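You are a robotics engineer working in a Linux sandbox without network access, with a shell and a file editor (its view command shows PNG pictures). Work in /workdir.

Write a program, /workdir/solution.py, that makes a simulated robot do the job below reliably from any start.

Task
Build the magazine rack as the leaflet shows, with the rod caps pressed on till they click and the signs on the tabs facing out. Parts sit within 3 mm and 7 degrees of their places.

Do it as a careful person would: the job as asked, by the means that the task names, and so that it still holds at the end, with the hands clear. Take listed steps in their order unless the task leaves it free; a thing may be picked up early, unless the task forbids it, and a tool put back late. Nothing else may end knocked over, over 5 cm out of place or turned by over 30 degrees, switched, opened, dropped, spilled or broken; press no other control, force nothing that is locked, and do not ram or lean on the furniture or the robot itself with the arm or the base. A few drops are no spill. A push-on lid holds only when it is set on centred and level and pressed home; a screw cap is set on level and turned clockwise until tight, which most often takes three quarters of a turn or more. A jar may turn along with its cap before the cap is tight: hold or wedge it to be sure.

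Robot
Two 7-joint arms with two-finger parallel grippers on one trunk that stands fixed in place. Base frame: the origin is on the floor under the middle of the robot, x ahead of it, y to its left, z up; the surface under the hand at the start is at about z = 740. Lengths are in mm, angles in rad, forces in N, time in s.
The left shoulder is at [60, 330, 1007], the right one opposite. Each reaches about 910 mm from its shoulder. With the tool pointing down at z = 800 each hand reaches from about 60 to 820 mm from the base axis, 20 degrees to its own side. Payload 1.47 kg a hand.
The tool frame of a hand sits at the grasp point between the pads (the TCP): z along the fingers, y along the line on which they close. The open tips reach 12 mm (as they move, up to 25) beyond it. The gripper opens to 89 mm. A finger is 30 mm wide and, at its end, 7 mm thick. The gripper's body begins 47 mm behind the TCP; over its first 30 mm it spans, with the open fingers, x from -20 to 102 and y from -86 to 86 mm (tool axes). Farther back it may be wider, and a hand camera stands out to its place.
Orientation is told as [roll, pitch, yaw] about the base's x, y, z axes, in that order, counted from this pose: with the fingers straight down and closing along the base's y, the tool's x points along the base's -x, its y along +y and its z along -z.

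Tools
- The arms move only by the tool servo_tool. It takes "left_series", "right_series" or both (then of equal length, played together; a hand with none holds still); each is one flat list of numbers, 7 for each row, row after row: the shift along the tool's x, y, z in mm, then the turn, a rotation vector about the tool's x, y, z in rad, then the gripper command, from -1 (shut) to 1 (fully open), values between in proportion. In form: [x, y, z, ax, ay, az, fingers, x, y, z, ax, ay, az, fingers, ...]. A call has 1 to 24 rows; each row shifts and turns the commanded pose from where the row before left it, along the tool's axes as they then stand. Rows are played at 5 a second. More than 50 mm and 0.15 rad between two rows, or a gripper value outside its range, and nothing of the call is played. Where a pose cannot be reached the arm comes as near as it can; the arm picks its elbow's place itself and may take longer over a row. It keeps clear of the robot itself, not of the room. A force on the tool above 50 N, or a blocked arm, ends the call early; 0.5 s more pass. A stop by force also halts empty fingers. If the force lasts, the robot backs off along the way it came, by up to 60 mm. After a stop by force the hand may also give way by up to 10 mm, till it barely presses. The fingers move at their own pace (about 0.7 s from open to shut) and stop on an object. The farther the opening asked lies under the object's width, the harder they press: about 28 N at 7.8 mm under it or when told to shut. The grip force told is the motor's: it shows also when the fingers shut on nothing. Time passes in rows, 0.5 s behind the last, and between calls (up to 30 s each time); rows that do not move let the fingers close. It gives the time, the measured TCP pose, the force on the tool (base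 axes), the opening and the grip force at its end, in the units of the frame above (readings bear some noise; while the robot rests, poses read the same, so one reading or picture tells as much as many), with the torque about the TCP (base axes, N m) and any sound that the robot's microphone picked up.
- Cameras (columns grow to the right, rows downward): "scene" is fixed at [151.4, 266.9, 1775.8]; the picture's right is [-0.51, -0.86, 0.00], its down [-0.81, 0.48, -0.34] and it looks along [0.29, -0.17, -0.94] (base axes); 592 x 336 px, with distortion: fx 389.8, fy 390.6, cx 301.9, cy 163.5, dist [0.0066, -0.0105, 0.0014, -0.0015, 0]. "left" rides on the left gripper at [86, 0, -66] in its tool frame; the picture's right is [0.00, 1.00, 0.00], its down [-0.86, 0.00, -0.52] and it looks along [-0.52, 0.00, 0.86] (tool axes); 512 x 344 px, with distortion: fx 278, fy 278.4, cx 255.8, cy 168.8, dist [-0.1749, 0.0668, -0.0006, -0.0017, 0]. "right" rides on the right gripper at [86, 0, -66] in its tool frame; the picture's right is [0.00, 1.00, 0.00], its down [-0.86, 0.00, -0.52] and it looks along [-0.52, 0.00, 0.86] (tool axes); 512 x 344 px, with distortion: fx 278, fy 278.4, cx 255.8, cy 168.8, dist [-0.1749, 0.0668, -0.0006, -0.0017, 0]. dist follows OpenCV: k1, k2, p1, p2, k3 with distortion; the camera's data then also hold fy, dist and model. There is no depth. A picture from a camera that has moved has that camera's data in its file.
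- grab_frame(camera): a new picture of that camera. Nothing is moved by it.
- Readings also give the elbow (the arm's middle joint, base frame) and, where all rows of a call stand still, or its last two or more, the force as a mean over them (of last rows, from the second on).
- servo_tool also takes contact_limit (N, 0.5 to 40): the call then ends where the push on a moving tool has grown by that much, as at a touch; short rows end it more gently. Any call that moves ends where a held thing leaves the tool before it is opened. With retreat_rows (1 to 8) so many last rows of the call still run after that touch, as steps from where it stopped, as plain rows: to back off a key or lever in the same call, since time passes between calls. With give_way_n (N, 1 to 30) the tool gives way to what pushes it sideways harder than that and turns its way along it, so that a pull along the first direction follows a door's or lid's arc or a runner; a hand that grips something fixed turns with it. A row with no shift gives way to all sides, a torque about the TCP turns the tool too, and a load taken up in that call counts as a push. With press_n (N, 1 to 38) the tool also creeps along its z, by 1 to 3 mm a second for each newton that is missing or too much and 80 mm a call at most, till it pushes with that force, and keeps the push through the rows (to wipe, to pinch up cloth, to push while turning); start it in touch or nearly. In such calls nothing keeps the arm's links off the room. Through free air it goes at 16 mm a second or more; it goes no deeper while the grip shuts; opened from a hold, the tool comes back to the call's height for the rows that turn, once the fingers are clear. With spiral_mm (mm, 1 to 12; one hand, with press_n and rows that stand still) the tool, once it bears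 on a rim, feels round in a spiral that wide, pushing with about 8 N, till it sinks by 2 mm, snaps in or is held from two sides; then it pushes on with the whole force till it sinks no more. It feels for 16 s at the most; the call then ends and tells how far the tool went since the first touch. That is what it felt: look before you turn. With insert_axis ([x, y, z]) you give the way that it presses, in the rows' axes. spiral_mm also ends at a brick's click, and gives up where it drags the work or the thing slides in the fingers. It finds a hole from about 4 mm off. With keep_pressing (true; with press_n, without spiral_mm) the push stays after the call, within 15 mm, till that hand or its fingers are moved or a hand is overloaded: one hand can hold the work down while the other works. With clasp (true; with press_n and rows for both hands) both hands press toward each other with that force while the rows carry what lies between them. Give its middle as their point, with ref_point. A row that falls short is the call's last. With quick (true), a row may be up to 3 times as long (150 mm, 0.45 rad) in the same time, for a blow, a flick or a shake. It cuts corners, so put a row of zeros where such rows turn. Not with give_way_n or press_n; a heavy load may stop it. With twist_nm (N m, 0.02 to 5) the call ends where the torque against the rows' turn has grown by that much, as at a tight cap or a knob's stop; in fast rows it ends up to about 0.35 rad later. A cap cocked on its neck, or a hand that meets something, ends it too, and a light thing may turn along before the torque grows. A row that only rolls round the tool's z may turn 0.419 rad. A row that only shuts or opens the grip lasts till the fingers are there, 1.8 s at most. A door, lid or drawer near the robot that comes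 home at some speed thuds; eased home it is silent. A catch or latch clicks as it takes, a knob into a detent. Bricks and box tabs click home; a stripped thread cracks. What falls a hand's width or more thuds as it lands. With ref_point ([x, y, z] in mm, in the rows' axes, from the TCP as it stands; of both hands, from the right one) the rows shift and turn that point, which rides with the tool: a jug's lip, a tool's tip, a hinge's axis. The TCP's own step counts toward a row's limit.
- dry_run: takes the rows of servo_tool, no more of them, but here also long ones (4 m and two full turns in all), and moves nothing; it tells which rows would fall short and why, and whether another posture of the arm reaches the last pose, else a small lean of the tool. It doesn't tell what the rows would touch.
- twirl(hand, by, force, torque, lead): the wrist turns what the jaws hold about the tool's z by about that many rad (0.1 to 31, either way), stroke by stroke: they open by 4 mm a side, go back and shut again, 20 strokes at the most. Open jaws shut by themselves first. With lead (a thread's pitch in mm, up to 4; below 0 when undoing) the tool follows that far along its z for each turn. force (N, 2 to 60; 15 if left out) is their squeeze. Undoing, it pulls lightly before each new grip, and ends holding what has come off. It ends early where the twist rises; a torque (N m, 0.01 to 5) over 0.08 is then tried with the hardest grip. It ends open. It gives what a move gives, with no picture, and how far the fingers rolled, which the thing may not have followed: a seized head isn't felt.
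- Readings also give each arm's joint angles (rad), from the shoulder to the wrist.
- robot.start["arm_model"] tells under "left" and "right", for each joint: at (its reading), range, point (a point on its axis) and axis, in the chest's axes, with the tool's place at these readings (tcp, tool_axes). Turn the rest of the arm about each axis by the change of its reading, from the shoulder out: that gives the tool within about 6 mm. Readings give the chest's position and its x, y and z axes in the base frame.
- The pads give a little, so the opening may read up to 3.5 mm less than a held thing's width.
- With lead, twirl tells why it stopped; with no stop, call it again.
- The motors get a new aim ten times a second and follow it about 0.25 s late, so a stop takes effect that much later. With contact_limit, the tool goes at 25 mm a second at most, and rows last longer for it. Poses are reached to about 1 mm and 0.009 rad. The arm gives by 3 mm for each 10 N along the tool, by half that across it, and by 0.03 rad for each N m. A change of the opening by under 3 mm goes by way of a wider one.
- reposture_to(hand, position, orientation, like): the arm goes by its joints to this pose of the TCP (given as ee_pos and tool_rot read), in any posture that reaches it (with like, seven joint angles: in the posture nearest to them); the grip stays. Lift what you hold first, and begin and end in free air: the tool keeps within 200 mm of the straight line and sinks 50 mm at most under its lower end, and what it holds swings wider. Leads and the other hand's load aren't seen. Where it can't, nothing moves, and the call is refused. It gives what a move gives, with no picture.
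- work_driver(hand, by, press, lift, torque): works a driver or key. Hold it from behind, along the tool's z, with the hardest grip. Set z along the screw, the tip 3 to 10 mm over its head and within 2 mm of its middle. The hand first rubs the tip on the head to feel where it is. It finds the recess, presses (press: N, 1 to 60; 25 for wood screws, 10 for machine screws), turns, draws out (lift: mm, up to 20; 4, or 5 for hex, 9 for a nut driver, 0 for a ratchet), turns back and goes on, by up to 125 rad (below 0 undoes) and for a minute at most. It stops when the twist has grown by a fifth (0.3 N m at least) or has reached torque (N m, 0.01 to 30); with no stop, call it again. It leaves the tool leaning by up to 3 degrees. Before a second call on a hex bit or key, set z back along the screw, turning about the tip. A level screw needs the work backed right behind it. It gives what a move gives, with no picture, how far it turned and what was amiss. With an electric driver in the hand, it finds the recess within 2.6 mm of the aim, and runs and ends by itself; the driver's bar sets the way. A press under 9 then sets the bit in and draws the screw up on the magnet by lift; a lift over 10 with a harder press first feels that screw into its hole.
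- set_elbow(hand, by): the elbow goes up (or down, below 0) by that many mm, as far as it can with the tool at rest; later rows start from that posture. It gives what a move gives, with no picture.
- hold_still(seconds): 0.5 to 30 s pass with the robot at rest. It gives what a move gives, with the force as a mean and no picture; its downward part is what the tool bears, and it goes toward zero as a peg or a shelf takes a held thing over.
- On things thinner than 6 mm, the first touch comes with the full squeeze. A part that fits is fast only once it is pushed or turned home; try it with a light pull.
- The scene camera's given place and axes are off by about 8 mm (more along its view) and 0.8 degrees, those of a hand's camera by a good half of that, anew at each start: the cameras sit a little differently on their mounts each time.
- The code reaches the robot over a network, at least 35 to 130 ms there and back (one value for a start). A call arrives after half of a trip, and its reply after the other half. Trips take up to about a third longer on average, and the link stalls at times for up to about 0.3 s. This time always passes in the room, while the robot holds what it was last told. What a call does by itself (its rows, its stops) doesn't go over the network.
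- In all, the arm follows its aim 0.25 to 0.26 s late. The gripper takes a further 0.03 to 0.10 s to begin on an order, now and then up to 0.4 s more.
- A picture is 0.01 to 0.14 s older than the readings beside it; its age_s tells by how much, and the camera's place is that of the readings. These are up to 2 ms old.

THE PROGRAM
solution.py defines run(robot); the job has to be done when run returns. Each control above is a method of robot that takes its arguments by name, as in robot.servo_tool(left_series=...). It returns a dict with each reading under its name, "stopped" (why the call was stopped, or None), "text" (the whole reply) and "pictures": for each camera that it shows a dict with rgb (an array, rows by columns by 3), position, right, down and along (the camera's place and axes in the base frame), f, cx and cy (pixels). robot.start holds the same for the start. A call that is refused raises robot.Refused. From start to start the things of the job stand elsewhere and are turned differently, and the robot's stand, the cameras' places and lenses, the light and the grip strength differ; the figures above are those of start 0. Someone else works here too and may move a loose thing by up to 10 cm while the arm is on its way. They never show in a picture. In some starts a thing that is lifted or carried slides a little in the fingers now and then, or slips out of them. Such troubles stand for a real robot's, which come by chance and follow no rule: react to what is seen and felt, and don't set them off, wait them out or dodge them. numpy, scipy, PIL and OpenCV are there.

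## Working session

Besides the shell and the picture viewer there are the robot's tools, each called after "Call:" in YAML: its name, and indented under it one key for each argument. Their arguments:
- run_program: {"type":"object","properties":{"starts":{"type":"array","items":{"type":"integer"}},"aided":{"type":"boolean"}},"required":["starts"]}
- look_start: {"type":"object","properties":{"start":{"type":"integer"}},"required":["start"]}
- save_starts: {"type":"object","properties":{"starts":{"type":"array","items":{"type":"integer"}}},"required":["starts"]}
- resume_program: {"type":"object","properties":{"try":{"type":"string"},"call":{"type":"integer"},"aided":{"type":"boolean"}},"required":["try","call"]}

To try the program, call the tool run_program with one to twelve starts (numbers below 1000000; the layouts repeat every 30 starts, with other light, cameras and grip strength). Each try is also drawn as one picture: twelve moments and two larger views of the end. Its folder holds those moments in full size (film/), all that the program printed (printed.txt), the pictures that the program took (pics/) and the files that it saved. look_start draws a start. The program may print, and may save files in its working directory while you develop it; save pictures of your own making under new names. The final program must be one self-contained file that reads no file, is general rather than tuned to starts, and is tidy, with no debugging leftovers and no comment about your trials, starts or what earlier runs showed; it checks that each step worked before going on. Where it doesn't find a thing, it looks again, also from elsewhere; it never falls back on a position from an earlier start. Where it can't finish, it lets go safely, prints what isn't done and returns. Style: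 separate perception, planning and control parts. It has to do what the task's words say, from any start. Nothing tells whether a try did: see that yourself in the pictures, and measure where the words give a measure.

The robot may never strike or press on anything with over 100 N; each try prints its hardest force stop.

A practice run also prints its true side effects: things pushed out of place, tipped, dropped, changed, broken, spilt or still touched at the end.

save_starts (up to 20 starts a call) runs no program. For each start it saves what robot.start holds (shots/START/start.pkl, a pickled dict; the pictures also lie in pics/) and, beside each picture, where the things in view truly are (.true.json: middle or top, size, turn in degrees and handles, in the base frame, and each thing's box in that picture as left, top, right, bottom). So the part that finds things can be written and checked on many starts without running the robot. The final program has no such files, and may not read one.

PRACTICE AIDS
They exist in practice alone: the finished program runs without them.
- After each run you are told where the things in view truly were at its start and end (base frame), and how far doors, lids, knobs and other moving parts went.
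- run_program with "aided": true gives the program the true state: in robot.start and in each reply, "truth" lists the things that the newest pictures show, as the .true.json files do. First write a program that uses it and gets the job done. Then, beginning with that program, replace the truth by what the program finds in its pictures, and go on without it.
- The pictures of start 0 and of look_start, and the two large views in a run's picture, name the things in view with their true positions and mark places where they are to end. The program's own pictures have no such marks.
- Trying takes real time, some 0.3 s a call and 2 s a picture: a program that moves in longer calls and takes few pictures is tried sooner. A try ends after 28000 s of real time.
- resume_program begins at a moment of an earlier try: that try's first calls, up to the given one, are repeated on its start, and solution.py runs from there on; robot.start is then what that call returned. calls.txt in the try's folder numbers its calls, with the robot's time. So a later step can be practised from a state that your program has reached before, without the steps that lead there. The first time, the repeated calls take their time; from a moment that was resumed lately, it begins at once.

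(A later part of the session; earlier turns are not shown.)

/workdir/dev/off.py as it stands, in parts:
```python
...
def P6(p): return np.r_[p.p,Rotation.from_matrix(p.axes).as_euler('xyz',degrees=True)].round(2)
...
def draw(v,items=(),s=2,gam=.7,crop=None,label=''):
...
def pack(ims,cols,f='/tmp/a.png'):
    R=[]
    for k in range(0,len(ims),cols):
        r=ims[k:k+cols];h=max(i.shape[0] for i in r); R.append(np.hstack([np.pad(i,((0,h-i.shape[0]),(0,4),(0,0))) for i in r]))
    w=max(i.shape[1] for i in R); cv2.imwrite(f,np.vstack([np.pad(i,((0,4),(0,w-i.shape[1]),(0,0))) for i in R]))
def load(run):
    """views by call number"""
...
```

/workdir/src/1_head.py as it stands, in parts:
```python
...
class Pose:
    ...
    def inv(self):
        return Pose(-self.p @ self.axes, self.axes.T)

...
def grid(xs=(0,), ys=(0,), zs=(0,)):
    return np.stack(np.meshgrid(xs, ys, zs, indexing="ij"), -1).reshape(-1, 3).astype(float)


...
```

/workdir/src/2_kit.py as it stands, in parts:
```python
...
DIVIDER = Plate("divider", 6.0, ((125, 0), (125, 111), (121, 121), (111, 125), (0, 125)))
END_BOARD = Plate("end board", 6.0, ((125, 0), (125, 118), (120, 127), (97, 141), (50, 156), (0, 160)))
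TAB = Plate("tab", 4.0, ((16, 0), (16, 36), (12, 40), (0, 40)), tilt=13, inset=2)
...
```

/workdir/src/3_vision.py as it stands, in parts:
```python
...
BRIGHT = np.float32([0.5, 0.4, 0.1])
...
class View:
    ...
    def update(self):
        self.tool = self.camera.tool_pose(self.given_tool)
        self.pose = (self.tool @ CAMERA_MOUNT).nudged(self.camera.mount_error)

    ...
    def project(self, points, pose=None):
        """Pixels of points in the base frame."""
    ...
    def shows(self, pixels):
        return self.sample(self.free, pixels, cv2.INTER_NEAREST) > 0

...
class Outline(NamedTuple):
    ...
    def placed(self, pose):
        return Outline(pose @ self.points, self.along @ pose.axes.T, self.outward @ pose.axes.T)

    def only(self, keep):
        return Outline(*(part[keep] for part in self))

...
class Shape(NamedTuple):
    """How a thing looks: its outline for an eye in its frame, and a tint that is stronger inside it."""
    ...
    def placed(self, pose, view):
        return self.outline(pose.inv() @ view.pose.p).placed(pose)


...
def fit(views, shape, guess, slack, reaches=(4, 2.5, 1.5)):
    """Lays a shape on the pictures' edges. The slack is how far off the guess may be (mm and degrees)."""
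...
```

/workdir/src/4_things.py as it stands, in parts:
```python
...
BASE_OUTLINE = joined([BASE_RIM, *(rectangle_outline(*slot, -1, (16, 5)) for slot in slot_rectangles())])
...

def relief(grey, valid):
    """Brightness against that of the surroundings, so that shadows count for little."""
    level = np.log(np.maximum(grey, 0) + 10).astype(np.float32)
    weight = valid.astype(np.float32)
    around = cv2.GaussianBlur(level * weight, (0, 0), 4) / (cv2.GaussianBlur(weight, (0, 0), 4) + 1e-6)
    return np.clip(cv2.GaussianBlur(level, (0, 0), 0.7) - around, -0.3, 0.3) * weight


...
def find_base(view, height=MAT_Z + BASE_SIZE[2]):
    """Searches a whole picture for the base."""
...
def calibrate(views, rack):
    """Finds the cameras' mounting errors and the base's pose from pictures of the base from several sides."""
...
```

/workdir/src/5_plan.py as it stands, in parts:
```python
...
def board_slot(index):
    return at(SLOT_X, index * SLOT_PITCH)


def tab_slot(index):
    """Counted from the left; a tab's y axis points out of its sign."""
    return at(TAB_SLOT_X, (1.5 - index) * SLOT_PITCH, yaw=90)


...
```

```bash
cd /workdir && ls runs; cat runs/015_start3/notes.txt; sed -n 1,200p runs/015_start3/trace.txt | cut -c1-230 | sed -n 1,70p
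```

```text
002_start1
004_start25
005_start2
005_start3
006_start3
007_start3
008_start3
009_start3
010_start3
011_start3
012_start3
013_start3
014_start3
015_start3
[230] ===== near cap
[233] cand [ 439.83 -170.74  759.76    0.36   -0.01    0.11] 0.95
[233] cand [ 439.71 -251.57  759.61    0.25   -0.01   -0.  ] 1.0
[235] close rod cap [ -25.1  -311.11   -8.85    0.26    0.     -0.95] 0.9516129032258065
[239] grip 0 29.7 [ 0.25 -0.08  0.94  0.01  0.25  0.07]
[242] grip 1 22.1 [-0.72  0.43 -1.05  0.13  0.08  0.07]
[248] backer gap 21.6
[249] held [ 0.28  0.72  1.93 -0.29 -0.   -0.27] 0.8666666666666667
[253] True [ 0.14  0.43  0.36  0.02  0.12 -0.03] [-0.3, 0.9, 3.1] [0.8, -1.9, 0.8] [-0.25 -5.67  0.21] True
[254] ('pull', 1, 'snap') [ 0.2   1.29  0.39 -0.09  0.12 -0.15] [-0.8, -1.8, 1.9] [-0.5, 1.4, 0.0] [-0.15 -4.87  0.11] True
[255] ('pull', 2, 'snap') [ 0.45  1.39  0.39 -0.09  0.   -0.13] [-2.5, -2.3, 4.0] [0.0, 2.6, 0.2] [-0.1  -4.77  0.11] True
[256] ('pull', 3, 'snap') [-0.03  2.21  0.27 -0.03  0.   -0.07] [-0.4, -3.5, 1.8] [0.1, 3.7, 0.0] [ 0.   -4.37  0.11] True
[257] ('pull', 4, 'snap') [ 0.25  2.57  0.51 -0.15  0.   -0.13] [-0.2, -5.4, 2.0] [1.1, 4.7, -0.5] [-0.32 -3.65  0.14] True
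[258] ('pull', 5, 'pop') [ 0.48  5.87 -0.39 -0.15  0.    0.27] [0.2, -0.4, 2.3] [0.1, 0.5, 1.0] [-0.2  -5.28  0.19] True
[259] True [ 0.06 -3.21  0.39 -0.09  0.06 -0.02] [-1.0, 1.3, 3.0] [0.4, -0.7, 0.9] [ 0.1  -9.16  0.26] True
[265] ===== far cap
[268] close rod cap [ -25.01 -231.03   -8.65    0.38    0.     -0.17] 0.8064516129032258
[272] grip 0 22.1 [-0.65  0.14 -0.23 -0.1   0.07  0.04]
[278] backer gap 21.8
[279] held [-0.18  1.11  0.61  0.63  0.   -0.51] 0.7241379310344828
[284] False [ 0.65 -7.26  0.01  0.38  0.34  0.25] [-2.9, 14.3, 0.9] [-1.3, -8.6, 1.4] [ 0.78 -5.59 -0.11] True
[290] ===== parking
[294] ===== green tab
[296] cand [ 355.7  -231.58  748.39    0.27    0.01   90.06] 0.89
[298] close green tab [-109.92 -291.22  -20.38    0.28   -0.     90.15] 1.0
[302] grip 0 32.2 [ 0.15  0.15 -0.11 -0.02 -0.16 -0.05]
[306] held [ 0.13 -1.45  0.7  -3.52 -0.56  0.86] 0.8571428571428571
[310] peck 0.0 True [-12.87  -0.49  -0.25] [0.5, -0.5, 0.3]
[312] peck 0.5 True [-13.21   0.27  -0.56] [-0.7, 0.1, 1.7]
[314] peck 1.2 True [-13.22   0.52  -0.16] [0.0, 0.4, 0.6]
[316] peck -1.4 True [-13.67  -1.64  -0.26] [-0.3, 0.0, 1.3]
[318] peck 1.5 True [-12.97   0.86  -0.36] [-0.2, 0.8, -0.1]
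[320] peck -0.7 False [-12.51  -1.08  -4.36] [-0.3, 0.1, -0.5]
[321] wall False -2.0 [-0.4, 0.0, -0.4]
[324] seated [-2.39 -1.06 -9.67 -0.02  0.29 -0.04] [-2.9, -1.2, 1.3] [-0.02, 0.12, 0.0]
[328] ===== pink tab
[330] cand [ 355.39 -105.08  748.52    0.26    0.01   89.42] 0.93
[332] close pink tab [-109.43 -165.32  -20.16    0.27   -0.     89.82] 1.0
[336] grip 0 32.4 [-0.33  0.31 -0.01  0.12  0.02  0.08]
[339] held [ 0.47 -0.58  0.07 -0.97  0.09 -0.91] 0.86
[343] peck 0.0 False [-12.88  -0.43  -4.49] [0.2, -0.2, 0.3]
[344] wall False -2.0 [-0.5, 0.7, 0.4]
[347] seated [-2.58 -0.65 -4.87  0.22 -0.06 -0.2 ] [-3.6, -0.1, 2.7] [0.04, 0.14, -0.04]
[349] held [-0.31  0.14  0.18  0.31  0.23  0.4 ] 0.84
[353] peck 0.0 False [-13.59  -0.23  -4.38] [0.5, 0.2, -0.2]
[354] wall False -2.0 [1.7, 0.2, -0.6]
[357] seated [-2.71 -0.5  -5.79 -0.27 -0.45 -0.17] [0.0, 0.0, 2.4] [0.1, 0.04, -0.02]
[359] held [-0.14 -0.38 -0.23  0.37 -0.37  0.02] 0.82
[363] peck 0.0 False [-12.84  -0.39  -5.29] [1.0, -0.5, 0.2]
[364] wall False -2.0 [2.6, 0.0, -0.7]
[367] seated [-2.4  -1.33 -5.34 -0.42 -0.43 -0.24] [-1.2, -1.8, 2.0] [0.04, 0.04, -0.05]
[367] Not done: pink tab, since the pink tab does not go into its slot
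231 servo  t336.9 r n10 [464.3, -338.9, 1057.5] [ 0.1 -0.4 89.9] F[-0.3, 0.7, -0.9] T[-0.02, -0.01, -0.04] g40.1 e1301
232 servo  t340.7 l n16 [445.0, -152.7, 903.9] [ -0.2  -3.6 -89.9] F[-0.1, 0.7, 0.4] T[0.01, 0.0, 0.01] g22.2 e1231
233 grab_ {'camera': 'left'}
234 servo  t343.6 l n10 [440.8, -231.7, 833.6] [  0.1  -7.6 -89.9] F[0.6, 0.2, 0.8] T[-0.03, 0.02, 0.04] g39.9 e1173
235 grab_ {'camera': 'left'}
236 servo  t344.6 l n1 [440.4, -231.7, 820.5] [  0.1  -7.7 -90.9] F[-0.3, -0.2, -0.9] T[0.02, 0.0, 0.0] g39.9 e1170
237 servo  t345.6 l n1 [440.2, -231.5, 808.6] [  0.1  -7.6 -90.9] F[0.6, -0.2, -0.2] T[-0.01, -0.02, -0.04] g39.9 e1165
238 servo {'contact_limit': 5} t347.6 l n7 [441.3, -231.4, 779.9] [  0.1  -7.6 -90.9] F[-0.7, -0.2, 0.7] T[0.0, 0.03, -0.02] g39.9 e1153
239 servo  t348.9 l n2 [440.1, -231.4, 779.9] [  0.   -7.5 -91. ] F[-3.5, 1.1, 0.3] T[0.01, -0.12, 0.02] g29.7 e1153
240 servo  t350.6 l n2 [441.2, -231.5, 779.8] [  0.   -7.5 -91. ] F[-0.3, 0.3, 0.3] T[-0.01, 0.01, 0.03] g40.6 e1153
241 servo  t351.4 l n1 [441.5, -231.4, 781.3] [  0.   -7.6 -91. ] F[0.0, -0.4, 0.8] T[-0.02, 0.0, 0.02] g40.6 e1153
242 servo  t352.9 l n2 [440.6, -232.1, 782.0] [ -0.1  -7.7 -91. ] F[-2.8, -0.5, 2.6] T[-0.05, 0.04, -0.01] g22.1 e1155
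243 servo  t354.1 l n3 [441.0, -231.9, 805.7] [ -0.1  -7.5 -91. ] F[-0.1, 0.6, -0.5] T[-0.02, 0.0, 0.0] g22.1 e1163
244 servo  t359.6 l n24 [365.4, 213.4, 865.0] [ -0.3  -8.1 -90.3] F[0.8, -1.0, -0.5] T[0.0, 0.0, 0.0] g22.1 e1304
245 servo  t362.6 r n12 [364.7, -78.3, 912.3] [  0.1 -24.8  90.3] F[0.4, -0.8, 0.9] T[0.01, 0.03, -0.01] g40.1 e1304
246 grab_ {'camera': 'right'}
247 servo {'contact_limit': 5} t365.8 r n12 [364.7, -52.3, 858.9] [  0.  -24.8  90.3] F[-0.5, 0.0, 0.6] T[0.0, 0.03, 0.01] g40.1 e1304
248 servo  t367.3 r n2 [364.4, -52.2, 858.5] [  0.  -24.8  89.8] F[0.9, 0.4, -0.3] T[0.02, 0.03, 0.01] g21.6 e1306
249 grab_ {'camera': 'left'}
250 servo  t368.3 l n1 [365.5, 200.9, 863.3] [  0.1  -7.7 -89.9] F[-0.4, -0.2, -0.8] T[0.0, -0.02, -0.02] g22.1 e1303
251 servo  t369.1 l n1 [365.0, 194.5, 863.5] [  0.2  -7.7 -89.9] F[0.6, -0.1, 0.2] T[0.02, 0.01, -0.07] g22.1 e1302
252 servo  t370.0 l n1 [364.6, 188.5, 863.4] [  0.1  -7.7 -89.9] F[1.1, 0.2, -0.2] T[0.01, -0.02, -0.03] g22.1 e1302
253 servo {'contact_limit': 14} t374.7 l n24 [365.0, 167.2, 864.2] [ -0.2  -7.6 -89.8] F[-0.3, 0.9, 3.1] T[-0.1, 0.02, -0.15] g22.1 e1306 heard: snap stopped in row 20 (left hand): the force on the tool changed by as much as was a
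254 servo  t376.4 l n5 [365.1, 168.1, 864.2] [ -0.2  -7.7 -89.9] F[-0.8, -1.8, 1.9] T[-0.13, 0.01, -0.15] g22.1 e1306
255 servo  t378.0 l n5 [365.3, 168.2, 864.2] [ -0.1  -7.7 -89.9] F[-2.5, -2.3, 4.0] T[-0.14, 0.03, -0.13] g22.1 e1306
256 servo  t379.7 l n5 [364.8, 169.0, 864.1] [ -0.1  -7.7 -89.8] F[-0.4, -3.5, 1.8] T[-0.12, 0.04, -0.14] g22.1 e1304
257 servo  t381.4 l n5 [365.1, 169.4, 864.3] [ -0.1  -7.8 -89.9] F[-0.2, -5.4, 2.0] T[-0.15, 0.0, -0.13] g22.1 e1304
258 servo  t383.0 l n5 [365.2, 172.7, 863.4] [ -0.1  -7.8 -89.5] F[0.2, -0.4, 2.3] T[-0.03, -0.03, -0.01] g22.1 e1302 heard: pop
259 servo {'contact_limit': 14} t386.0 l n15 [364.9, 163.6, 864.2] [ -0.2  -7.7 -89.8] F[-1.0, 1.3, 3.0] T[-0.03, 0.02, -0.11] g22.1 e1300 heard: snap stopped in row 12 (left hand): the force on the tool changed by as much as was 
260 servo  t387.3 l n2 [365.1, 163.7, 863.0] [ -0.2  -7.7 -89.8] F[-0.5, 0.0, -0.5] T[-0.01, -0.03, 0.01] g40.5 e1304
261 servo  t388.6 r n2 [364.7, -62.1, 858.5] [  0.4 -24.3  89.4] F[0.0, 0.5, 0.5] T[0.03, 0.0, -0.07] g40.3 e1302
262 servo  t390.0 l n4 [365.1, 171.0, 912.0] [ -0.1  -7.8 -89.7] F[-0.3, -1.0, 0.2] T[0.02, -0.01, 0.02] g40.5 e1300
263 grab_ {'camera': 'left'}
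264 servo  t391.6 r n4 [365.2, -82.4, 903.9] [  0.4 -24.3  89.3] F[0.2, -0.3, 0.6] T[0.0, -0.02, -0.04] g40.3 e1298
265 grab_ {'camera': 'right'}
266 servo  t395.2 r n10 [465.5, -340.1, 1058.4] [ 0.2  0.1 90.2] F[0.6, 0.8, -0.2] T[-0.03, 0.03, -0.01] g40.3 e1303
267 servo  t399.2 l n17 [440.1, -151.0, 835.6] [ -0.2  -7.8 -89.8] F[-0.4, 0.1, -0.4] T[0.0, -0.02, -0.06] g40.5 e1224
268 grab_ {'camera': 'left'}
269 servo  t400.4 l n1 [440.2, -151.4, 820.0] [ -0.2  -7.7 -89.8] F[0.9, -1.1, 0.1] T[0.02, -0.01, 0.0] g40.5 e1220
270 servo  t401.2 l n1 [440.0, -152.0, 807.9] [  0.1  -7.5 -90.2] F[-0.4, 0.2, -1.3] T[-0.01, 0.01, -0.02] g40.5 e1212
271 servo {'contact_limit': 5} t403.3 l n7 [440.0, -151.5, 780.8] [  0.1  -7.5 -90.2] F[0.5, 0.9, 0.2] T[0.03, 0.01, 0.0] g40.5 e1203
272 servo  t404.7 l n2 [440.1, -152.1, 781.4] [  0.1  -7.6 -90.2] F[-0.2, 0.3, 0.7] T[-0.04, -0.02, -0.03] g22.1 e1203
273 servo  t406.0 l n3 [440.0, -151.9, 805.9] [  0.1  -7.5 -90.2] F[-0.1, -0.6, 0.2] T[0.02, 0.03, -0.02] g22.1 e1210
274 servo  t411.2 l n23 [589.9, 212.3, 864.6] [ -0.2  -7.9 -90.1] F[0.0, -0.8, -0.3] T[0.03, 0.01, 0.0] g22.1 e1268
275 servo  t414.4 r n12 [588.5, -77.5, 912.0] [ -0.2 -25.2  90.2] F[-0.4, -0.2, -0.3] T[0.0, 0.02, 0.03] g40.3 e1263
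276 grab_ {'camera': 'right'}
277 servo {'contact_limit': 5} t418.4 r n12 [588.6, -51.6, 858.0] [ -0.2 -25.1  90.2] F[0.2, -0.6, -0.8] T[-0.03, 0.01, 0.01] g40.3 e1244
278 servo  t419.8 r n2 [588.1, -52.3, 858.0] [  0.2 -24.8  90.1] F[-0.9, -0.2, 0.5] T[0.0, 0.0, 0.02] g21.8 e1244
279 grab_ {'camera': 'left'}
280 servo  t420.9 l n1 [589.3, 201.4, 864.2] [  0.2  -8.3 -89.6] F[-0.2, 1.1, 0.0] T[-0.03, -0.02, -0.01] g22.1 e1266
281 servo  t421.7 l n1 [589.3, 195.2, 864.0] [  0.2  -8.3 -89.6] F[0.0, -0.3, 0.1] T[-0.04, 0.0, -0.01] g22.1 e1268
282 servo  t422.6 l n1 [589.7, 189.2, 864.0] [  0.1  -8.9 -89.6] F[0.2, 0.4, 0.2] T[0.04, 0.02, 0.03] g22.1 e1264
283 servo {'contact_limit': 14} t428.0 l n24 [589.7, 160.0, 864.4] [ -0.1  -8.5 -89.3] F[-2.2, 11.0, 1.9] T[0.12, 0.04, -0.2] g22.1 e1258 heard: snap
284 servo {'contact_limit': 14} t429.1 l n2 [589.6, 159.4, 864.2] [ -0.2  -8.2 -89.2] F[-2.9, 14.3, 0.9] T[0.24, 0.07, -0.23] g22.1 e1260
285 servo  t430.3 l n2 [590.2, 152.3, 864.3] [  0.2  -8.3 -89.1] F[2.4, 4.3, 0.3] T[0.14, -0.04, -0.08] g40.3 e1257
286 servo  t431.5 r n2 [588.2, -52.2, 858.5] [  0.3 -24.9  90.1] F[0.2, 0.5, 0.7] T[-0.04, -0.01, 0.03] g39.8 e1248
287 servo  t433.0 l n4 [588.9, 156.9, 914.6] [  0.2  -8.6 -89.2] F[0.2, 0.0, 0.4] T[-0.01, 0.0, -0.02] g40.3 e1271
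288 grab_ {'camera': 'left'}
289 servo  t434.6 r n4 [588.7, -73.2, 904.5] [  0.  -24.9  90.1] F[0.1, -0.5, -0.5] T[0.0, -0.03, -0.03] g39.8 e1259
290 grab_ {'camera': 'right'}
291 servo  t438.3 l n14 [465.3, 290.7, 1058.8] [  0.1  -0.1 179.8] F[-0.5, 0.1, 1.4] T[0.02, 0.01, 0.0] g40.3 e1306
292 servo  t441.0 r n10 [463.9, -336.8, 1054.0] [ 0.  -0.4 90.1] F[-0.1, 0.8, -0.7] T[-0.05, 0.01, 0.0] g39.8 e1301
293 servo  t443.0 r n7 [449.7, -598.2, 1078.8] [-0.1 -0.3 90. ] F[-0.2, 0.0, -0.2] T[0.0, 0.0, 0.02] g39.8 e1302
294 repos  t446.4 l n0 [405.0, -90.1, 1079.2] [0.2 0.  0. ] F[-0.5, 0.8, -1.0] T[0.01, -0.01, 0.02] g40.3 e1281
295 servo  t448.5 l n7 [351.5, -180.2, 971.4] [-0.2 16.3  0. ] F[-0.6, 0.5, -1.9] T[-0.02, -0.03, 0.0] g40.3 e1227
296 grab_ {'camera': 'left'}
297 servo  t451.5 l n11 [348.5, -231.7, 851.9] [ -0.1 -13.1   0.2] F[0.4, 0.0, -0.5] T[-0.01, 0.02, 0.02] g48.4 e1221
298 grab_ {'camera': 'left'}
299 servo  t452.6 l n1 [347.6, -231.2, 837.6] [ -0.2 -12.4   0.2] F[0.6, 0.6, -0.5] T[-0.02, -0.03, 0.05] g48.4 e1215
300 servo  t453.4 l n1 [347.3, -231.5, 825.6] [  0.  -12.8   0.1] F[0.4, 0.2, 0.4] T[-0.02, 0.02, -0.01] g48.4 e1212
```

```bash
cd /workdir && cat runs/011_start3/notes.txt | grep -v cand; ls runs/015_start3 runs/015_start3/film runs/015_start3/pics | head -70
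```

```text
[0] ===== finding the base
[16] cal [464.77  60.21 768.6   -0.05  -0.01   0.01] 0.9669652855543113 [-1.89 -0.93 -6.34  8.89 -9.34 -3.12]
[26] cal [464.81  60.25 768.57  -0.01  -0.01   0.03] 0.9701195219123506 [ 3.92  0.63  8.05 -1.37  0.34  5.44]
[26] ===== divider 1
[36] close divider [ -0.68 258.95 -20.22  -0.     0.     0.05] 0.9285714285714286
[41] gap 5.9
[45] held [ 0.54  0.25  1.17 -0.44  0.38 -0.03] 0.9344262295081968
[50] peck 0.0 True [-121.17   -0.95    1.02] [-0.1, 0.3, -0.7]
[54] peck 0.0 True [-121.67    0.62    0.63] [0.7, -0.3, -0.1]
[58] peck 0.0 False [-120.97    0.32   -4.47] [-0.2, 0.5, -0.6]
[59] wall False -2.0 [3.0, -0.1, -0.7]
[61] seated [-0.13  0.21 -9.2   0.13 -0.02  0.01] [2.0, 0.6, 0.1] [-0.03, -0.03, 0.01]
[65] lean [ -0.     0.31 -10.     0.     0.    -0.  ] 0.6176470588235294
[66] ===== divider 2
[69] close divider [  0.01 162.92 -20.02  -0.     0.     0.04] 0.8857142857142857
[74] gap 6.1
[78] held [ 0.06  0.24  0.93 -0.41 -0.13 -0.04] 0.8688524590163934
[83] peck 0.0 True [-121.55    0.6     1.15] [0.6, -0.5, -0.2]
[87] peck -0.4 False [-120.25   -0.5    -3.87] [0.5, 0.5, -0.7]
[88] wall False -2.0 [2.1, -0.7, -0.4]
[90] seated [-0.51 -0.89 -9.23  0.13  0.11  0.  ] [0.9, 0.4, 1.2] [0.03, -0.02, 0.03]
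[94] lean [ -0.    -0.11 -10.     0.     0.     0.  ] 0.6285714285714286
[95] ===== divider 3
[98] close divider [ -0.42 354.88 -21.02  -0.     0.     0.02] 0.9428571428571428
[103] gap 5.9
[107] held [ 0.84  0.27  2.01 -0.44 -0.25 -0.03] 0.9262295081967213
[112] peck 0.0 True [-121.26    0.83    1.1 ] [-0.4, 0.5, 0.5]
[116] peck -0.1 False [-120.19    0.18   -4.24] [-0.3, -0.1, -1.8]
[117] wall False -2.0 [1.9, -0.3, -0.6]
[119] seated [-0.04 -0.56 -9.1   0.19 -0.01 -0.05] [-1.9, 2.1, 10.1] [0.17, 0.19, 0.04]
[123] lean [  0.     0.16 -10.     0.     0.     0.04] 0.5909090909090909
[124] ===== end board 1
[134] close end board [ -1.35 306.85 -20.29   0.     0.     0.01] 0.8611111111111112
[139] gap 6.1
[143] held [ 1.52 -0.09  0.65  0.14  0.28  0.  ] 0.7777777777777778
[148] peck 0.0 True [-120.81   -0.7     0.25] [-1.3, -0.1, 0.1]
[152] peck 0.2 False [-120.3     0.04   -4.4 ] [0.2, 0.3, -0.7]
[153] wall False -2.0 [1.0, 0.0, -1.8]
[155] seated [-0.2  -0.51 -9.93 -0.22  0.06 -0.05] [0.2, 1.4, 8.6] [0.14, 0.19, -0.04]
[159] lean [  0.    -0.23 -10.     0.    -0.    -0.03] 0.9285714285714286
[160] ===== end board 2
[163] close end board [ -1.29 210.9  -20.19   0.     0.    -0.03] 0.8472222222222222
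[167] gap 6.2
[171] held [ 1.74 -0.03  0.35  0.09 -0.22  0.01] 0.8650793650793651
[176] peck 0.0 True [-120.43    0.32   -0.56] [-0.2, 1.1, 0.1]
[180] peck -0.6 False [-119.94   -0.23   -4.11] [-1.1, 0.9, -2.2]
[181] wall False -2.0 [2.1, 1.5, -0.5]
[183] seated [ -0.24  -0.45 -10.17   0.01   0.02  -0.12] [0.0, 0.4, 0.8] [0.08, 0.01, -0.02]
[187] lean [  0.    -0.24 -10.     0.    -0.    -0.  ] 0.9
[188] ===== parking
[190] ===== near rod
[195] close rod [ 120.34 -350.33   -2.25    0.2     0.     -0.01] 0.8541666666666666
[199] gap 21.7
[202] held [-0.3  -0.66  1.03 -0.29 -0.   -0.22] 0.696
[208] rod False [ 0.41  2.19 -0.17  0.31 -0.    0.17] [-0.3, -0.4, -0.5] [-0.02, 0.03, -0.01]
[211] ===== far rod
[213] close rod [  50.31 -349.88   -2.31    0.37    0.     -0.01] 0.8333333333333334
[218] gap 21.6
[221] held [-0.2  -0.88  0.72 -0.34  0.    0.26] 0.728
[227] rod False [ 0.2   1.06 -0.39 -0.08 -0.16  0.01] [-3.6, -1.8, 2.9] [0.04, 0.03, 0.08]
runs/015_start3:
calls.txt
film
film.png
log.pk
notes.txt
pics
printed.txt
solution.py
trace.txt

runs/015_start3/film:
00_331s.png
01_351s.png
02_369s.png
03_390s.png
04_411s.png
05_433s.png
06_457s.png
07_482s.png
08_508s.png
09_535s.png
10_564s.png
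11_575s.png

runs/015_start3/pics:
269_right.json
269_right.png
272_left.json
272_left.png
274_left.json
274_left.png
286_right.json
286_right.png
289_left.json
289_left.png
305_left.json
305_left.png
307_right.json
307_right.png
310_left.json
310_left.png
319_right.json
319_right.png
322_left.json
322_left.png
332_left.json
332_left.png
334_right.json
334_right.png
340_left.json
340_left.png
342_left.json
342_left.png
351_left.json
351_left.png
374_left.json
374_left.png
376_left.json
376_left.png
378_left.json
378_left.png
386_left.json
386_left.png
397_left.json
397_left.png
407_left.json
407_left.png
```

View /workdir/runs/015_start3/film.png

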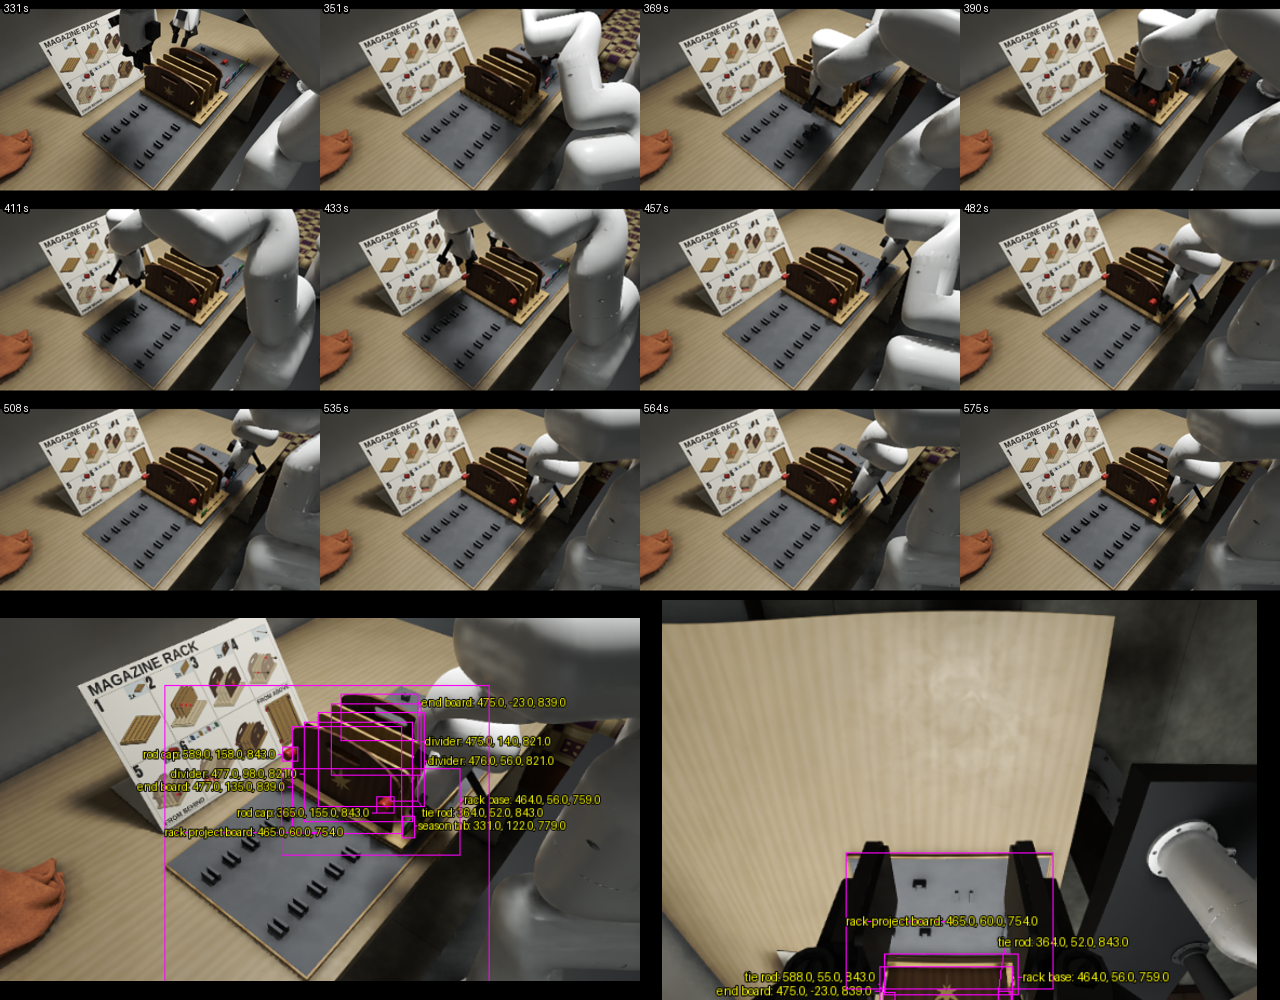

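```bash
cd /workdir && cat runs/011_start3/trace.txt | cut -c1-200 | sed -n 186,231p; python3 -c "
import pickle
log=pickle.load(open('runs/015_start3/log.pk','rb'))
print(log[253][2]['text'])"
```

```text
186 servo  t262.9 l n4 [474.4, 144.1, 952.9] [  0.1  -0.2 179.9] F[0.3, 0.2, 0.0] T[0.03, 0.0, 0.03] g22.1 e1302
187 grab_ {'camera': 'left'}
188 servo  t263.9 l n1 [473.9, 143.9, 978.9] [  0.1  -0.2 179.9] F[-0.2, 0.4, 0.3] T[-0.01, -0.01, 0.02] g22.1 e1302
189 servo  t264.8 l n1 [474.0, 143.7, 979.0] [  0.1  -0.2 179.9] F[-0.3, 0.2, -0.8] T[0.01, 0.02, -0.02] g22.1 e1302
190 servo  t266.4 l n5 [465.3, 290.3, 1058.7] [  0.2  -0.2 179.9] F[-0.7, 0.2, 0.1] T[0.02, 0.01, 0.01] g22.1 e1306
191 servo  t267.3 r n1 [477.0, -124.6, 1097.3] [  0.1 -43.6  89.8] F[-0.2, 0.3, 0.2] T[0.02, -0.04, -0.01] g88.9 e1303
192 servo  t269.9 r n10 [535.3, -215.6, 922.8] [ 0.  16.4 90. ] F[-0.8, 0.4, -0.8] T[-0.04, 0.0, -0.04] g88.9 e1284
193 grab_ {'camera': 'right'}
194 servo  t273.4 r n11 [584.7, -316.6, 836.5] [ -0.1 -25.1  90.1] F[-0.4, -0.3, 0.8] T[-0.02, 0.01, -0.02] g39.9 e1256
195 grab_ {'camera': 'right'}
196 servo  t274.5 r n1 [584.4, -316.6, 810.6] [  0.  -25.1  90.1] F[0.1, -0.2, 0.5] T[0.02, 0.0, 0.04] g39.9 e1248
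197 servo {'contact_limit': 5} t276.6 r n7 [584.6, -316.5, 781.6] [  0.  -25.1  90.1] F[0.6, 0.1, -0.4] T[-0.01, 0.0, -0.03] g39.9 e1238
198 servo  t277.4 r n1 [585.2, -315.2, 780.7] [ -0.1 -25.   90.1] F[0.5, 0.8, 0.7] T[0.03, 0.0, 0.05] g39.9 e1239
199 servo  t278.9 r n2 [584.9, -314.9, 780.5] [  0.  -25.   89.6] F[-0.3, 0.5, 0.8] T[0.0, -0.01, -0.02] g21.7 e1239
200 servo  t280.1 r n3 [585.4, -315.4, 806.2] [  0.  -25.   89.6] F[0.1, -0.1, 0.1] T[0.0, 0.01, -0.04] g21.7 e1246
201 servo  t282.9 r n11 [364.3, -255.6, 857.8] [  0.1 -24.7  89.4] F[-0.5, 0.5, 0.7] T[0.0, 0.0, 0.01] g21.7 e1299
202 grab_ {'camera': 'right'}
203 servo  t284.0 r n1 [365.7, -254.9, 856.6] [  0.  -24.7  89.5] F[-0.7, 0.6, 0.1] T[-0.01, 0.01, -0.01] g21.7 e1296
204 servo  t284.8 r n1 [364.0, -256.4, 856.2] [  0.  -25.4  90. ] F[-0.5, -0.4, 0.6] T[0.01, -0.02, -0.02] g21.7 e1298
205 servo  t285.6 r n1 [365.1, -255.5, 856.2] [  0.  -25.4  90. ] F[0.3, 0.1, 0.2] T[0.0, 0.02, -0.02] g21.7 e1299
206 servo {'contact_limit': 6} t291.1 r n24 [365.5, -160.7, 856.9] [  0.  -25.4  90. ] F[0.5, 0.3, 0.2] T[-0.01, -0.01, -0.01] g21.7 e1299
207 servo {'contact_limit': 6} t296.6 r n24 [365.3, -65.2, 856.4] [  0.  -25.4  90. ] F[0.4, 0.0, 0.1] T[-0.04, 0.01, 0.06] g21.7 e1305
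208 servo {'contact_limit': 6} t298.0 r n4 [365.3, -48.9, 856.3] [  0.  -25.4  90. ] F[-0.3, -0.4, -0.5] T[-0.02, 0.03, -0.01] g21.7 e1304
209 servo  t299.2 r n2 [365.4, -48.7, 856.4] [  0.4 -25.1  89.8] F[1.0, -0.2, -0.6] T[0.04, -0.05, 0.01] g40.2 e1302
210 servo  t300.7 r n4 [365.9, -71.4, 901.3] [  0.2 -25.1  89.9] F[0.2, 0.6, -0.5] T[0.02, 0.0, 0.0] g40.2 e1299
211 grab_ {'camera': 'right'}
212 servo  t303.9 r n12 [515.6, -314.2, 836.2] [  0.1 -25.5  90.1] F[0.1, 0.3, -0.1] T[-0.01, 0.0, 0.03] g40.2 e1283
213 grab_ {'camera': 'right'}
214 servo  t304.9 r n1 [516.7, -312.4, 811.6] [  0.  -25.6  90.2] F[0.5, 0.1, -0.5] T[0.04, 0.01, 0.0] g40.2 e1276
215 servo {'contact_limit': 5} t306.7 r n6 [515.1, -311.7, 780.1] [  0.1 -25.6  90.1] F[-0.8, -0.4, 0.6] T[0.0, 0.03, -0.01] g40.2 e1266
216 servo  t307.6 r n1 [515.2, -315.1, 781.5] [ -0.3 -25.2  89.8] F[0.7, -1.1, 0.2] T[0.0, 0.04, -0.04] g40.2 e1268
217 servo  t308.4 r n1 [516.8, -315.7, 780.1] [  0.3 -25.2  89.9] F[0.3, -0.5, 0.3] T[0.04, 0.03, 0.0] g40.2 e1264
218 servo  t309.9 r n2 [515.9, -315.2, 780.3] [  0.3 -25.2  89.9] F[-1.4, -0.4, 0.4] T[0.0, 0.01, -0.06] g21.6 e1264
219 servo  t311.1 r n3 [516.5, -315.5, 805.4] [  0.3 -25.2  89.9] F[-0.1, -0.4, -0.1] T[0.0, -0.04, -0.01] g21.6 e1274
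220 servo  t313.2 r n7 [590.8, -257.4, 856.9] [  0.5 -24.8  89.9] F[0.0, -0.5, 0.5] T[0.01, -0.01, 0.0] g21.6 e1260
221 grab_ {'camera': 'right'}
222 servo  t314.2 r n1 [591.0, -256.2, 856.9] [  0.5 -24.8  89.9] F[0.2, -0.1, -0.4] T[-0.03, 0.01, 0.0] g21.6 e1259
223 servo  t315.1 r n1 [589.8, -256.9, 856.8] [  0.4 -25.5  89.4] F[-0.6, 0.0, 1.1] T[-0.03, 0.01, -0.01] g21.6 e1261
224 servo  t315.9 r n1 [589.6, -257.0, 856.5] [  0.4 -25.5  89.4] F[0.2, 0.1, -0.8] T[-0.02, -0.02, 0.0] g21.6 e1261
225 servo {'contact_limit': 6} t321.4 r n24 [589.8, -160.1, 856.8] [  0.1 -25.2  89.6] F[-0.4, 0.7, -0.1] T[-0.02, 0.03, -0.03] g21.6 e1259
226 servo {'contact_limit': 6} t326.9 r n24 [590.2, -65.7, 856.6] [  0.1 -25.2  89.8] F[-0.8, -0.2, 0.6] T[0.01, 0.04, 0.08] g21.6 e1247
227 servo {'contact_limit': 6} t328.4 r n4 [589.7, -50.3, 856.5] [  0.2 -25.1  89.7] F[-3.6, -1.8, 2.9] T[0.04, 0.03, 0.08] g21.6 e1240
228 servo  t330.0 r n2 [589.5, -50.6, 856.6] [  0.1 -25.1  89.6] F[-0.3, -0.4, 0.7] T[0.03, 0.01, -0.03] g39.9 e1240
229 servo  t331.5 r n4 [590.6, -71.8, 901.8] [  0.1 -25.1  89.6] F[1.3, -1.1, 0.2] T[0.0, 0.01, -0.02] g39.9 e1257
230 grab_ {'camera': 'right'}
time_s: 374.7
left_ee_pos: [365.0, 167.2, 864.2]
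left_tool_rot: [-0.004, -0.133, -1.567]
left_wrist_force: [-0.3, 0.9, 3.1]
left_torque: [-0.1, 0.02, -0.15]
left_finger_gap: 22.1
left_finger_force: 28.0
left_joint angles: [0.265, -0.297, 0.173, 2.677, 0.264, 0.719, 1.81]
left_elbow: [21.2, 332.2, 1305.8]
right_ee_pos: [364.5, -58.6, 858.5]
right_tool_rot: [0.005, -0.428, 1.562]
right_wrist_force: [0.8, -1.9, 0.8]
right_torque: [-0.07, 0.01, 0.03]
right_finger_gap: 21.6
right_finger_force: 28.3
right_joint angles: [0.155, -0.152, 0.478, 2.602, 0.833, 0.567, 1.525]
right_elbow: [57.8, -305.5, 1306.2]
left joints allow a turn about the tool's z of: [5.934, -1.92]
chest position: [-0.0, -0.1, 1007.0]
chest axes: [[1.0, 0.0, 0.0], [0.0, 1.0, 0.0], [0.0, 0.0, 1.0]]
heard: snap
stopped in row 20 (left hand): the force on the tool changed by as much as was asked; the commanded pose now lies on the row's line, as far along as the tool got
```

```bash
cd /workdir && cat > /tmp/h.py <<'E'
exec(open('dev/off.py').read())
log,V=load('011_start3')
print(list(V))
cal=[V[k] for k in list(V)[:10]]
rack=calibrate(cal,find_base(cal[0]).pose).pose
for v in V.values(): v.update()
ims=[]
for k in (45,143,202,221):
    ims.append(draw(V[k],s=2,gam=.55,label=k))
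pack(ims,2)
E
python3 /tmp/h.py
```

```text
[6, 8, 10, 12, 14, 16, 20, 22, 24, 26, 30, 32, 34, 36, 45, 65, 69, 78, 94, 98, 107, 123, 128, 130, 132, 134, 143, 159, 163, 171, 187, 193, 195, 202, 211, 213, 221, 230]
```

View /tmp/a.png

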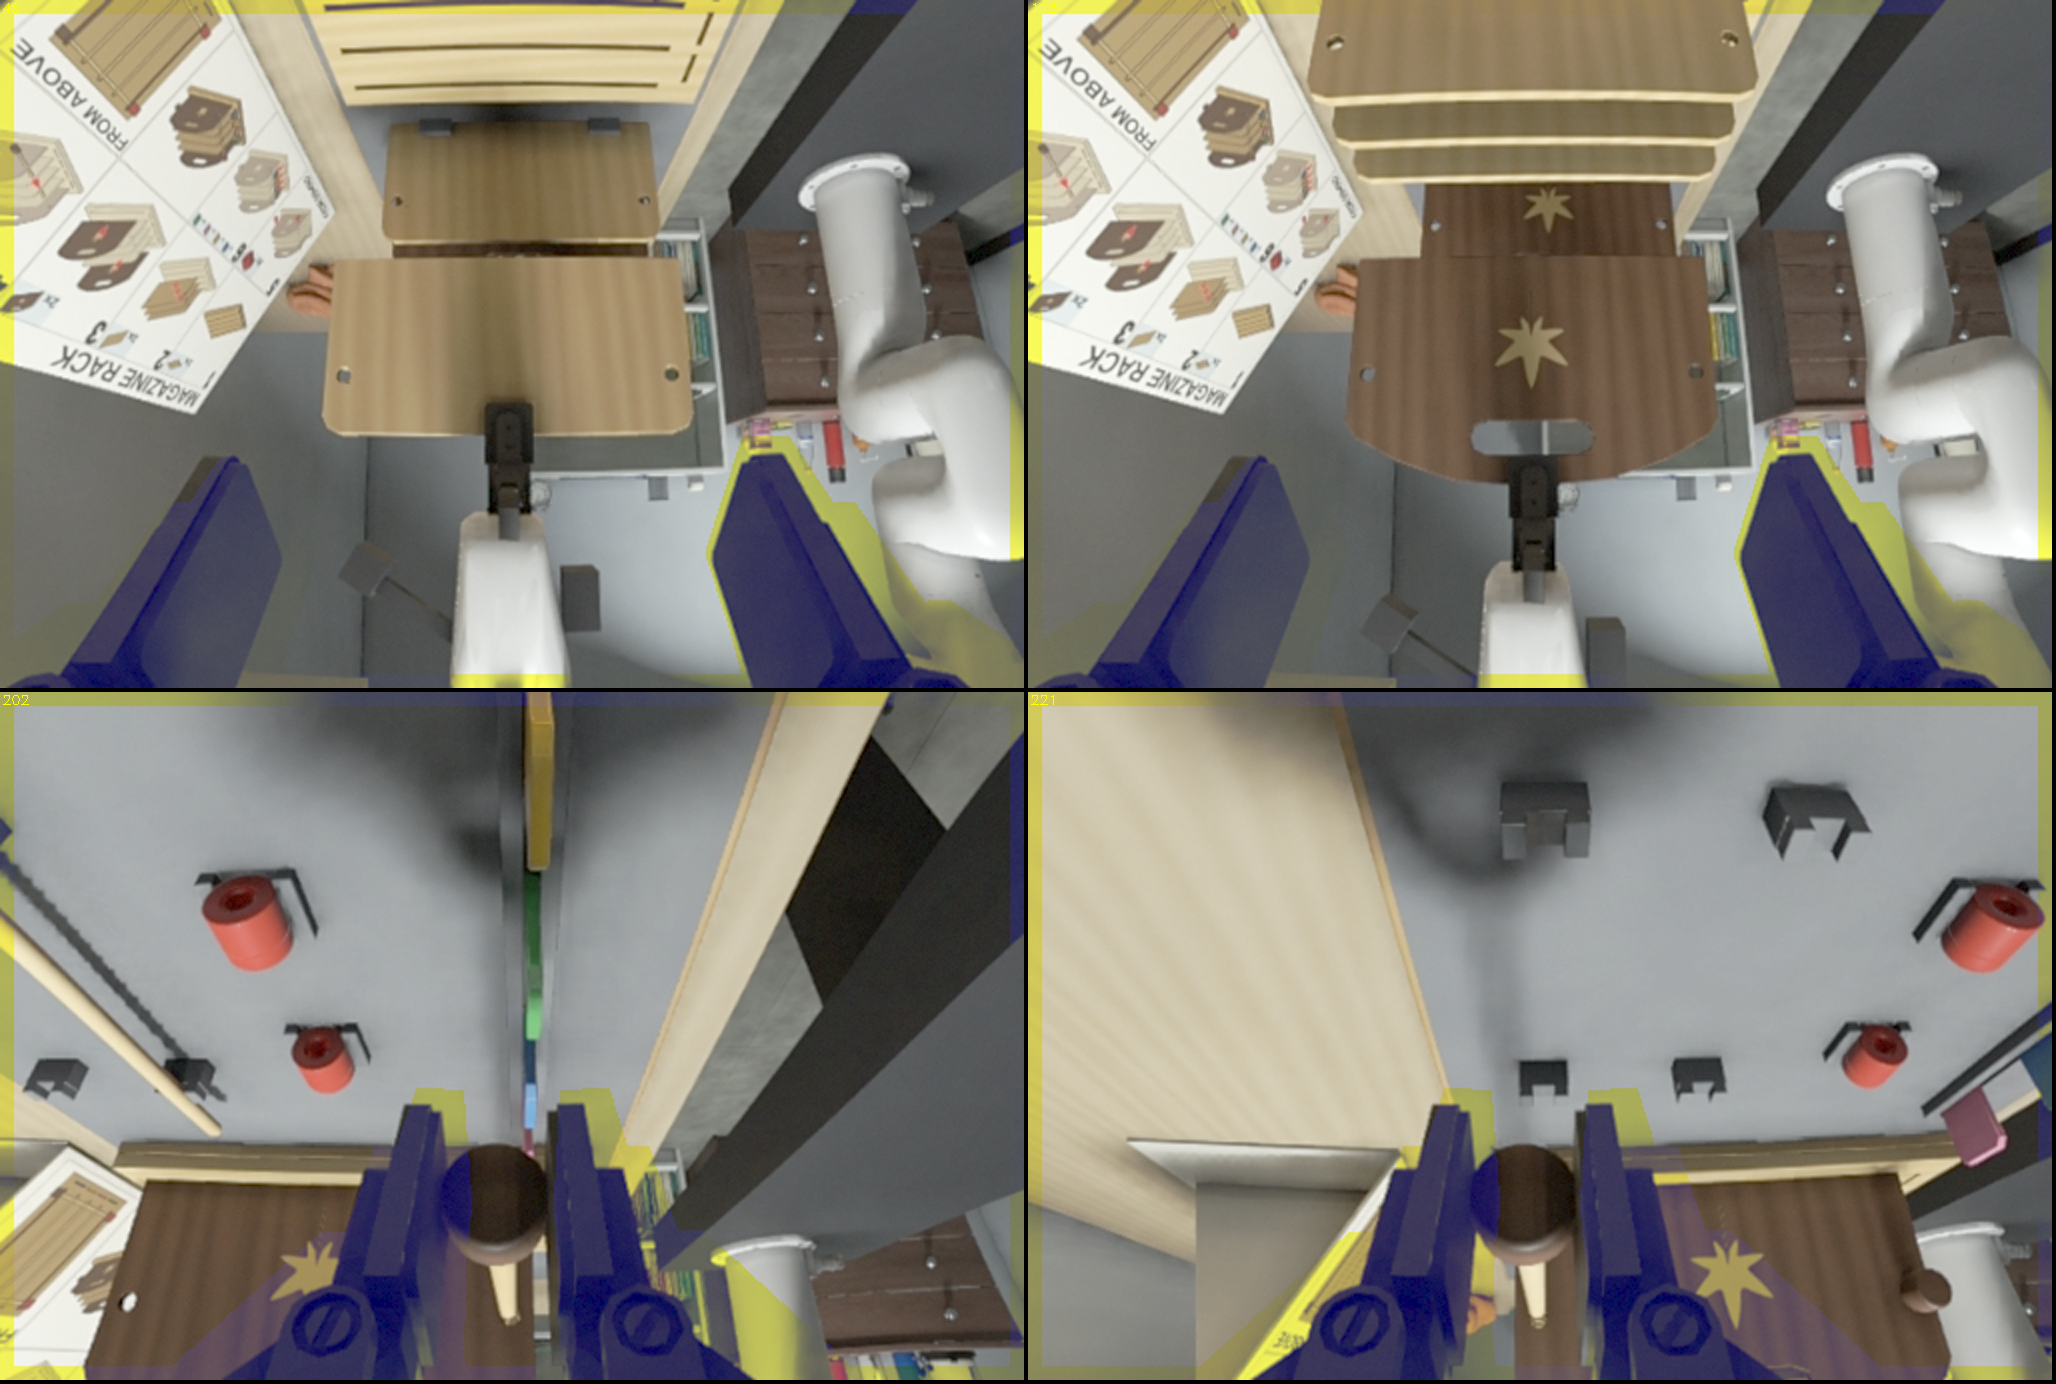

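```bash
cd /workdir && python3 - <<'E'
import re
s=open('src/4_things.py').read()
s=s.replace('''def relief(grey, valid):''','''def hidden_by(box, points, eye):
    """Which points lie in or behind a box, given by its lowest and highest corner."""
    shares = (box[:, None] - points) / (eye - points + 1e-9)
    enter, leave = shares.min(0).max(1), shares.max(0).min(1)
    return (leave > np.maximum(enter, 0)) & (enter < 1)


def base_shape(boxes):
    """What the parts that stand in these boxes leave to be seen of the base."""
    def outline(eye):
        hidden = np.zeros(len(BASE_OUTLINE.points), bool)
        for box in boxes:
            hidden |= hidden_by(box, BASE_OUTLINE.points, eye)
        return BASE_OUTLINE.only(~hidden)
    return Shape(outline, BRIGHT)


def box_round(plate, slot):
    """The room that a plate takes up in its slot, however it leans."""
    reach = plate.thickness / 2 + 0.05 * plate.height
    corners = slot @ grid((-plate.length / 2 - 2, plate.length / 2 + 2), (-reach, reach), (-1, plate.height - 8))
    return np.array([corners.min(0), corners.max(0)])


def relief(grey, valid):''')
open('src/4_things.py','w').write(s)
E
cat > /tmp/h.py <<'E'
exec(open('dev/off.py').read())
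log,V=load('015_start3')
cal=[V[k] for k in list(V)[:10]]
rack=calibrate(cal,find_base(cal[0]).pose).pose
for v in V.values(): v.update()
ims=[]
sets=[(61,DIVIDER,board_slot(1)),(90,DIVIDER,board_slot(0)),(119,DIVIDER,board_slot(-1)),(155,END_BOARD,board_slot(-2)),(183,END_BOARD,board_slot(2)),(324,TAB,tab_slot(0))]
for k,v in V.items():
    sh=base_shape([box_round(p,s) for c,p,s in sets if c<k])
    n=v.shows(v.project(sh.placed(rack,v).points)).sum() if len(sh.placed(rack,v).points) else 0
    if n<15: continue
    f=fit([v],sh,rack,(3,3,0,0,0,1),reaches=(8,4,2.5,1.5))
    print(k,v.side,n,P6(rack.inv()@f.pose)[[0,1,5]],round(f.quality,2))
    if k in (233,296,306,328,339,193): ims.append(draw(v,[(sh,f.pose)],s=1.3,label=k))
pack(ims,3)
E
python3 /tmp/h.py
```

```text
6 left 317 [ 0.07 -0.06  0.01] 0.99
8 left 293 [-0.22 -0.06 -0.02] 0.9
10 left 243 [ 0.03 -0.06  0.  ] 0.95
12 left 306 [-0.11  0.   -0.  ] 0.96
14 left 318 [-0.13  0.11 -0.01] 1.0
16 left 315 [ 0.01  0.07 -0.01] 0.97
20 right 318 [ 0.1  -0.13 -0.01] 0.99
22 right 295 [ 0.01  0.21 -0.01] 0.96
24 right 304 [0.04 0.04 0.01] 0.99
26 right 318 [0.02 0.02 0.02] 0.99
30 left 272 [ 0.04 -0.11  0.03] 0.98
32 left 271 [-0.21 -0.37  0.03] 1.0
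34 left 202 [ 0.24 -0.18  0.07] 0.88
36 left 143 [ 0.28 -0.18  0.1 ] 0.67
45 right 140 [0.27 0.41 0.01] 1.0
65 left 158 [0.04 0.02 0.02] 0.97
69 left 75 [ 0.28 -0.15  0.05] 1.0
78 right 45 [ 0.07 -0.1  -0.15] 0.51
94 left 79 [0.   0.33 0.06] 0.97
98 left 42 [ 0.72 -2.15 -0.21] 0.48
107 right 19 [ 0.12 -0.   -0.3 ] 0.29
123 left 42 [0.09 0.09 0.08] 1.0
128 left 67 [-0.21  0.06  0.02] 1.0
130 left 97 [ 0.01 -0.15  0.02] 1.0
132 left 106 [0.3  0.02 0.03] 1.0
134 left 78 [ 0.05 -0.3   0.03] 0.85
163 left 73 [ 0.15 -0.16  0.04] 1.0
193 right 20 [-0.21 -0.52  0.01] 1.0
195 right 56 [-0.37 -0.76  0.06] 0.93
202 right 40 [ 5.38 -1.89  0.81] 0.52
211 right 103 [-0.08  0.45 -0.05] 1.0
213 right 23 [-12.26  -0.76  -0.18] 0.56
221 right 46 [-2.46 -1.22  0.22] 0.53
230 right 30 [-0.07  0.11 -0.01] 1.0
246 right 104 [-0.08  0.27 -0.05] 1.0
249 left 31 [0.18 0.19 0.23] 0.57
263 left 99 [-0.48 -0.02 -0.  ] 0.9
265 right 105 [-0.28  0.03 -0.01] 1.0
276 right 30 [-0.18  0.    0.02] 1.0
279 left 20 [-0.    0.08  0.03] 1.0
288 left 30 [-1.48 -4.25 -0.81] 0.97
290 right 30 [-1.46 -3.92 -0.83] 1.0
296 left 78 [-0.99 -4.33 -0.82] 0.99
298 left 16 [-0.06 -3.99 -0.8 ] 0.36
306 left 89 [-1.06 -4.27 -0.75] 0.88
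328 left 78 [-0.91 -4.21 -0.68] 0.87
330 left 76 [-1.07 -4.23 -0.79] 0.99
332 left 47 [-0.78 -4.01 -0.81] 0.98
339 left 79 [-0.89 -3.64 -0.69] 0.86
349 left 79 [-0.97 -4.09 -0.77] 0.84
359 left 79 [-0.9  -4.07 -0.7 ] 0.81
```

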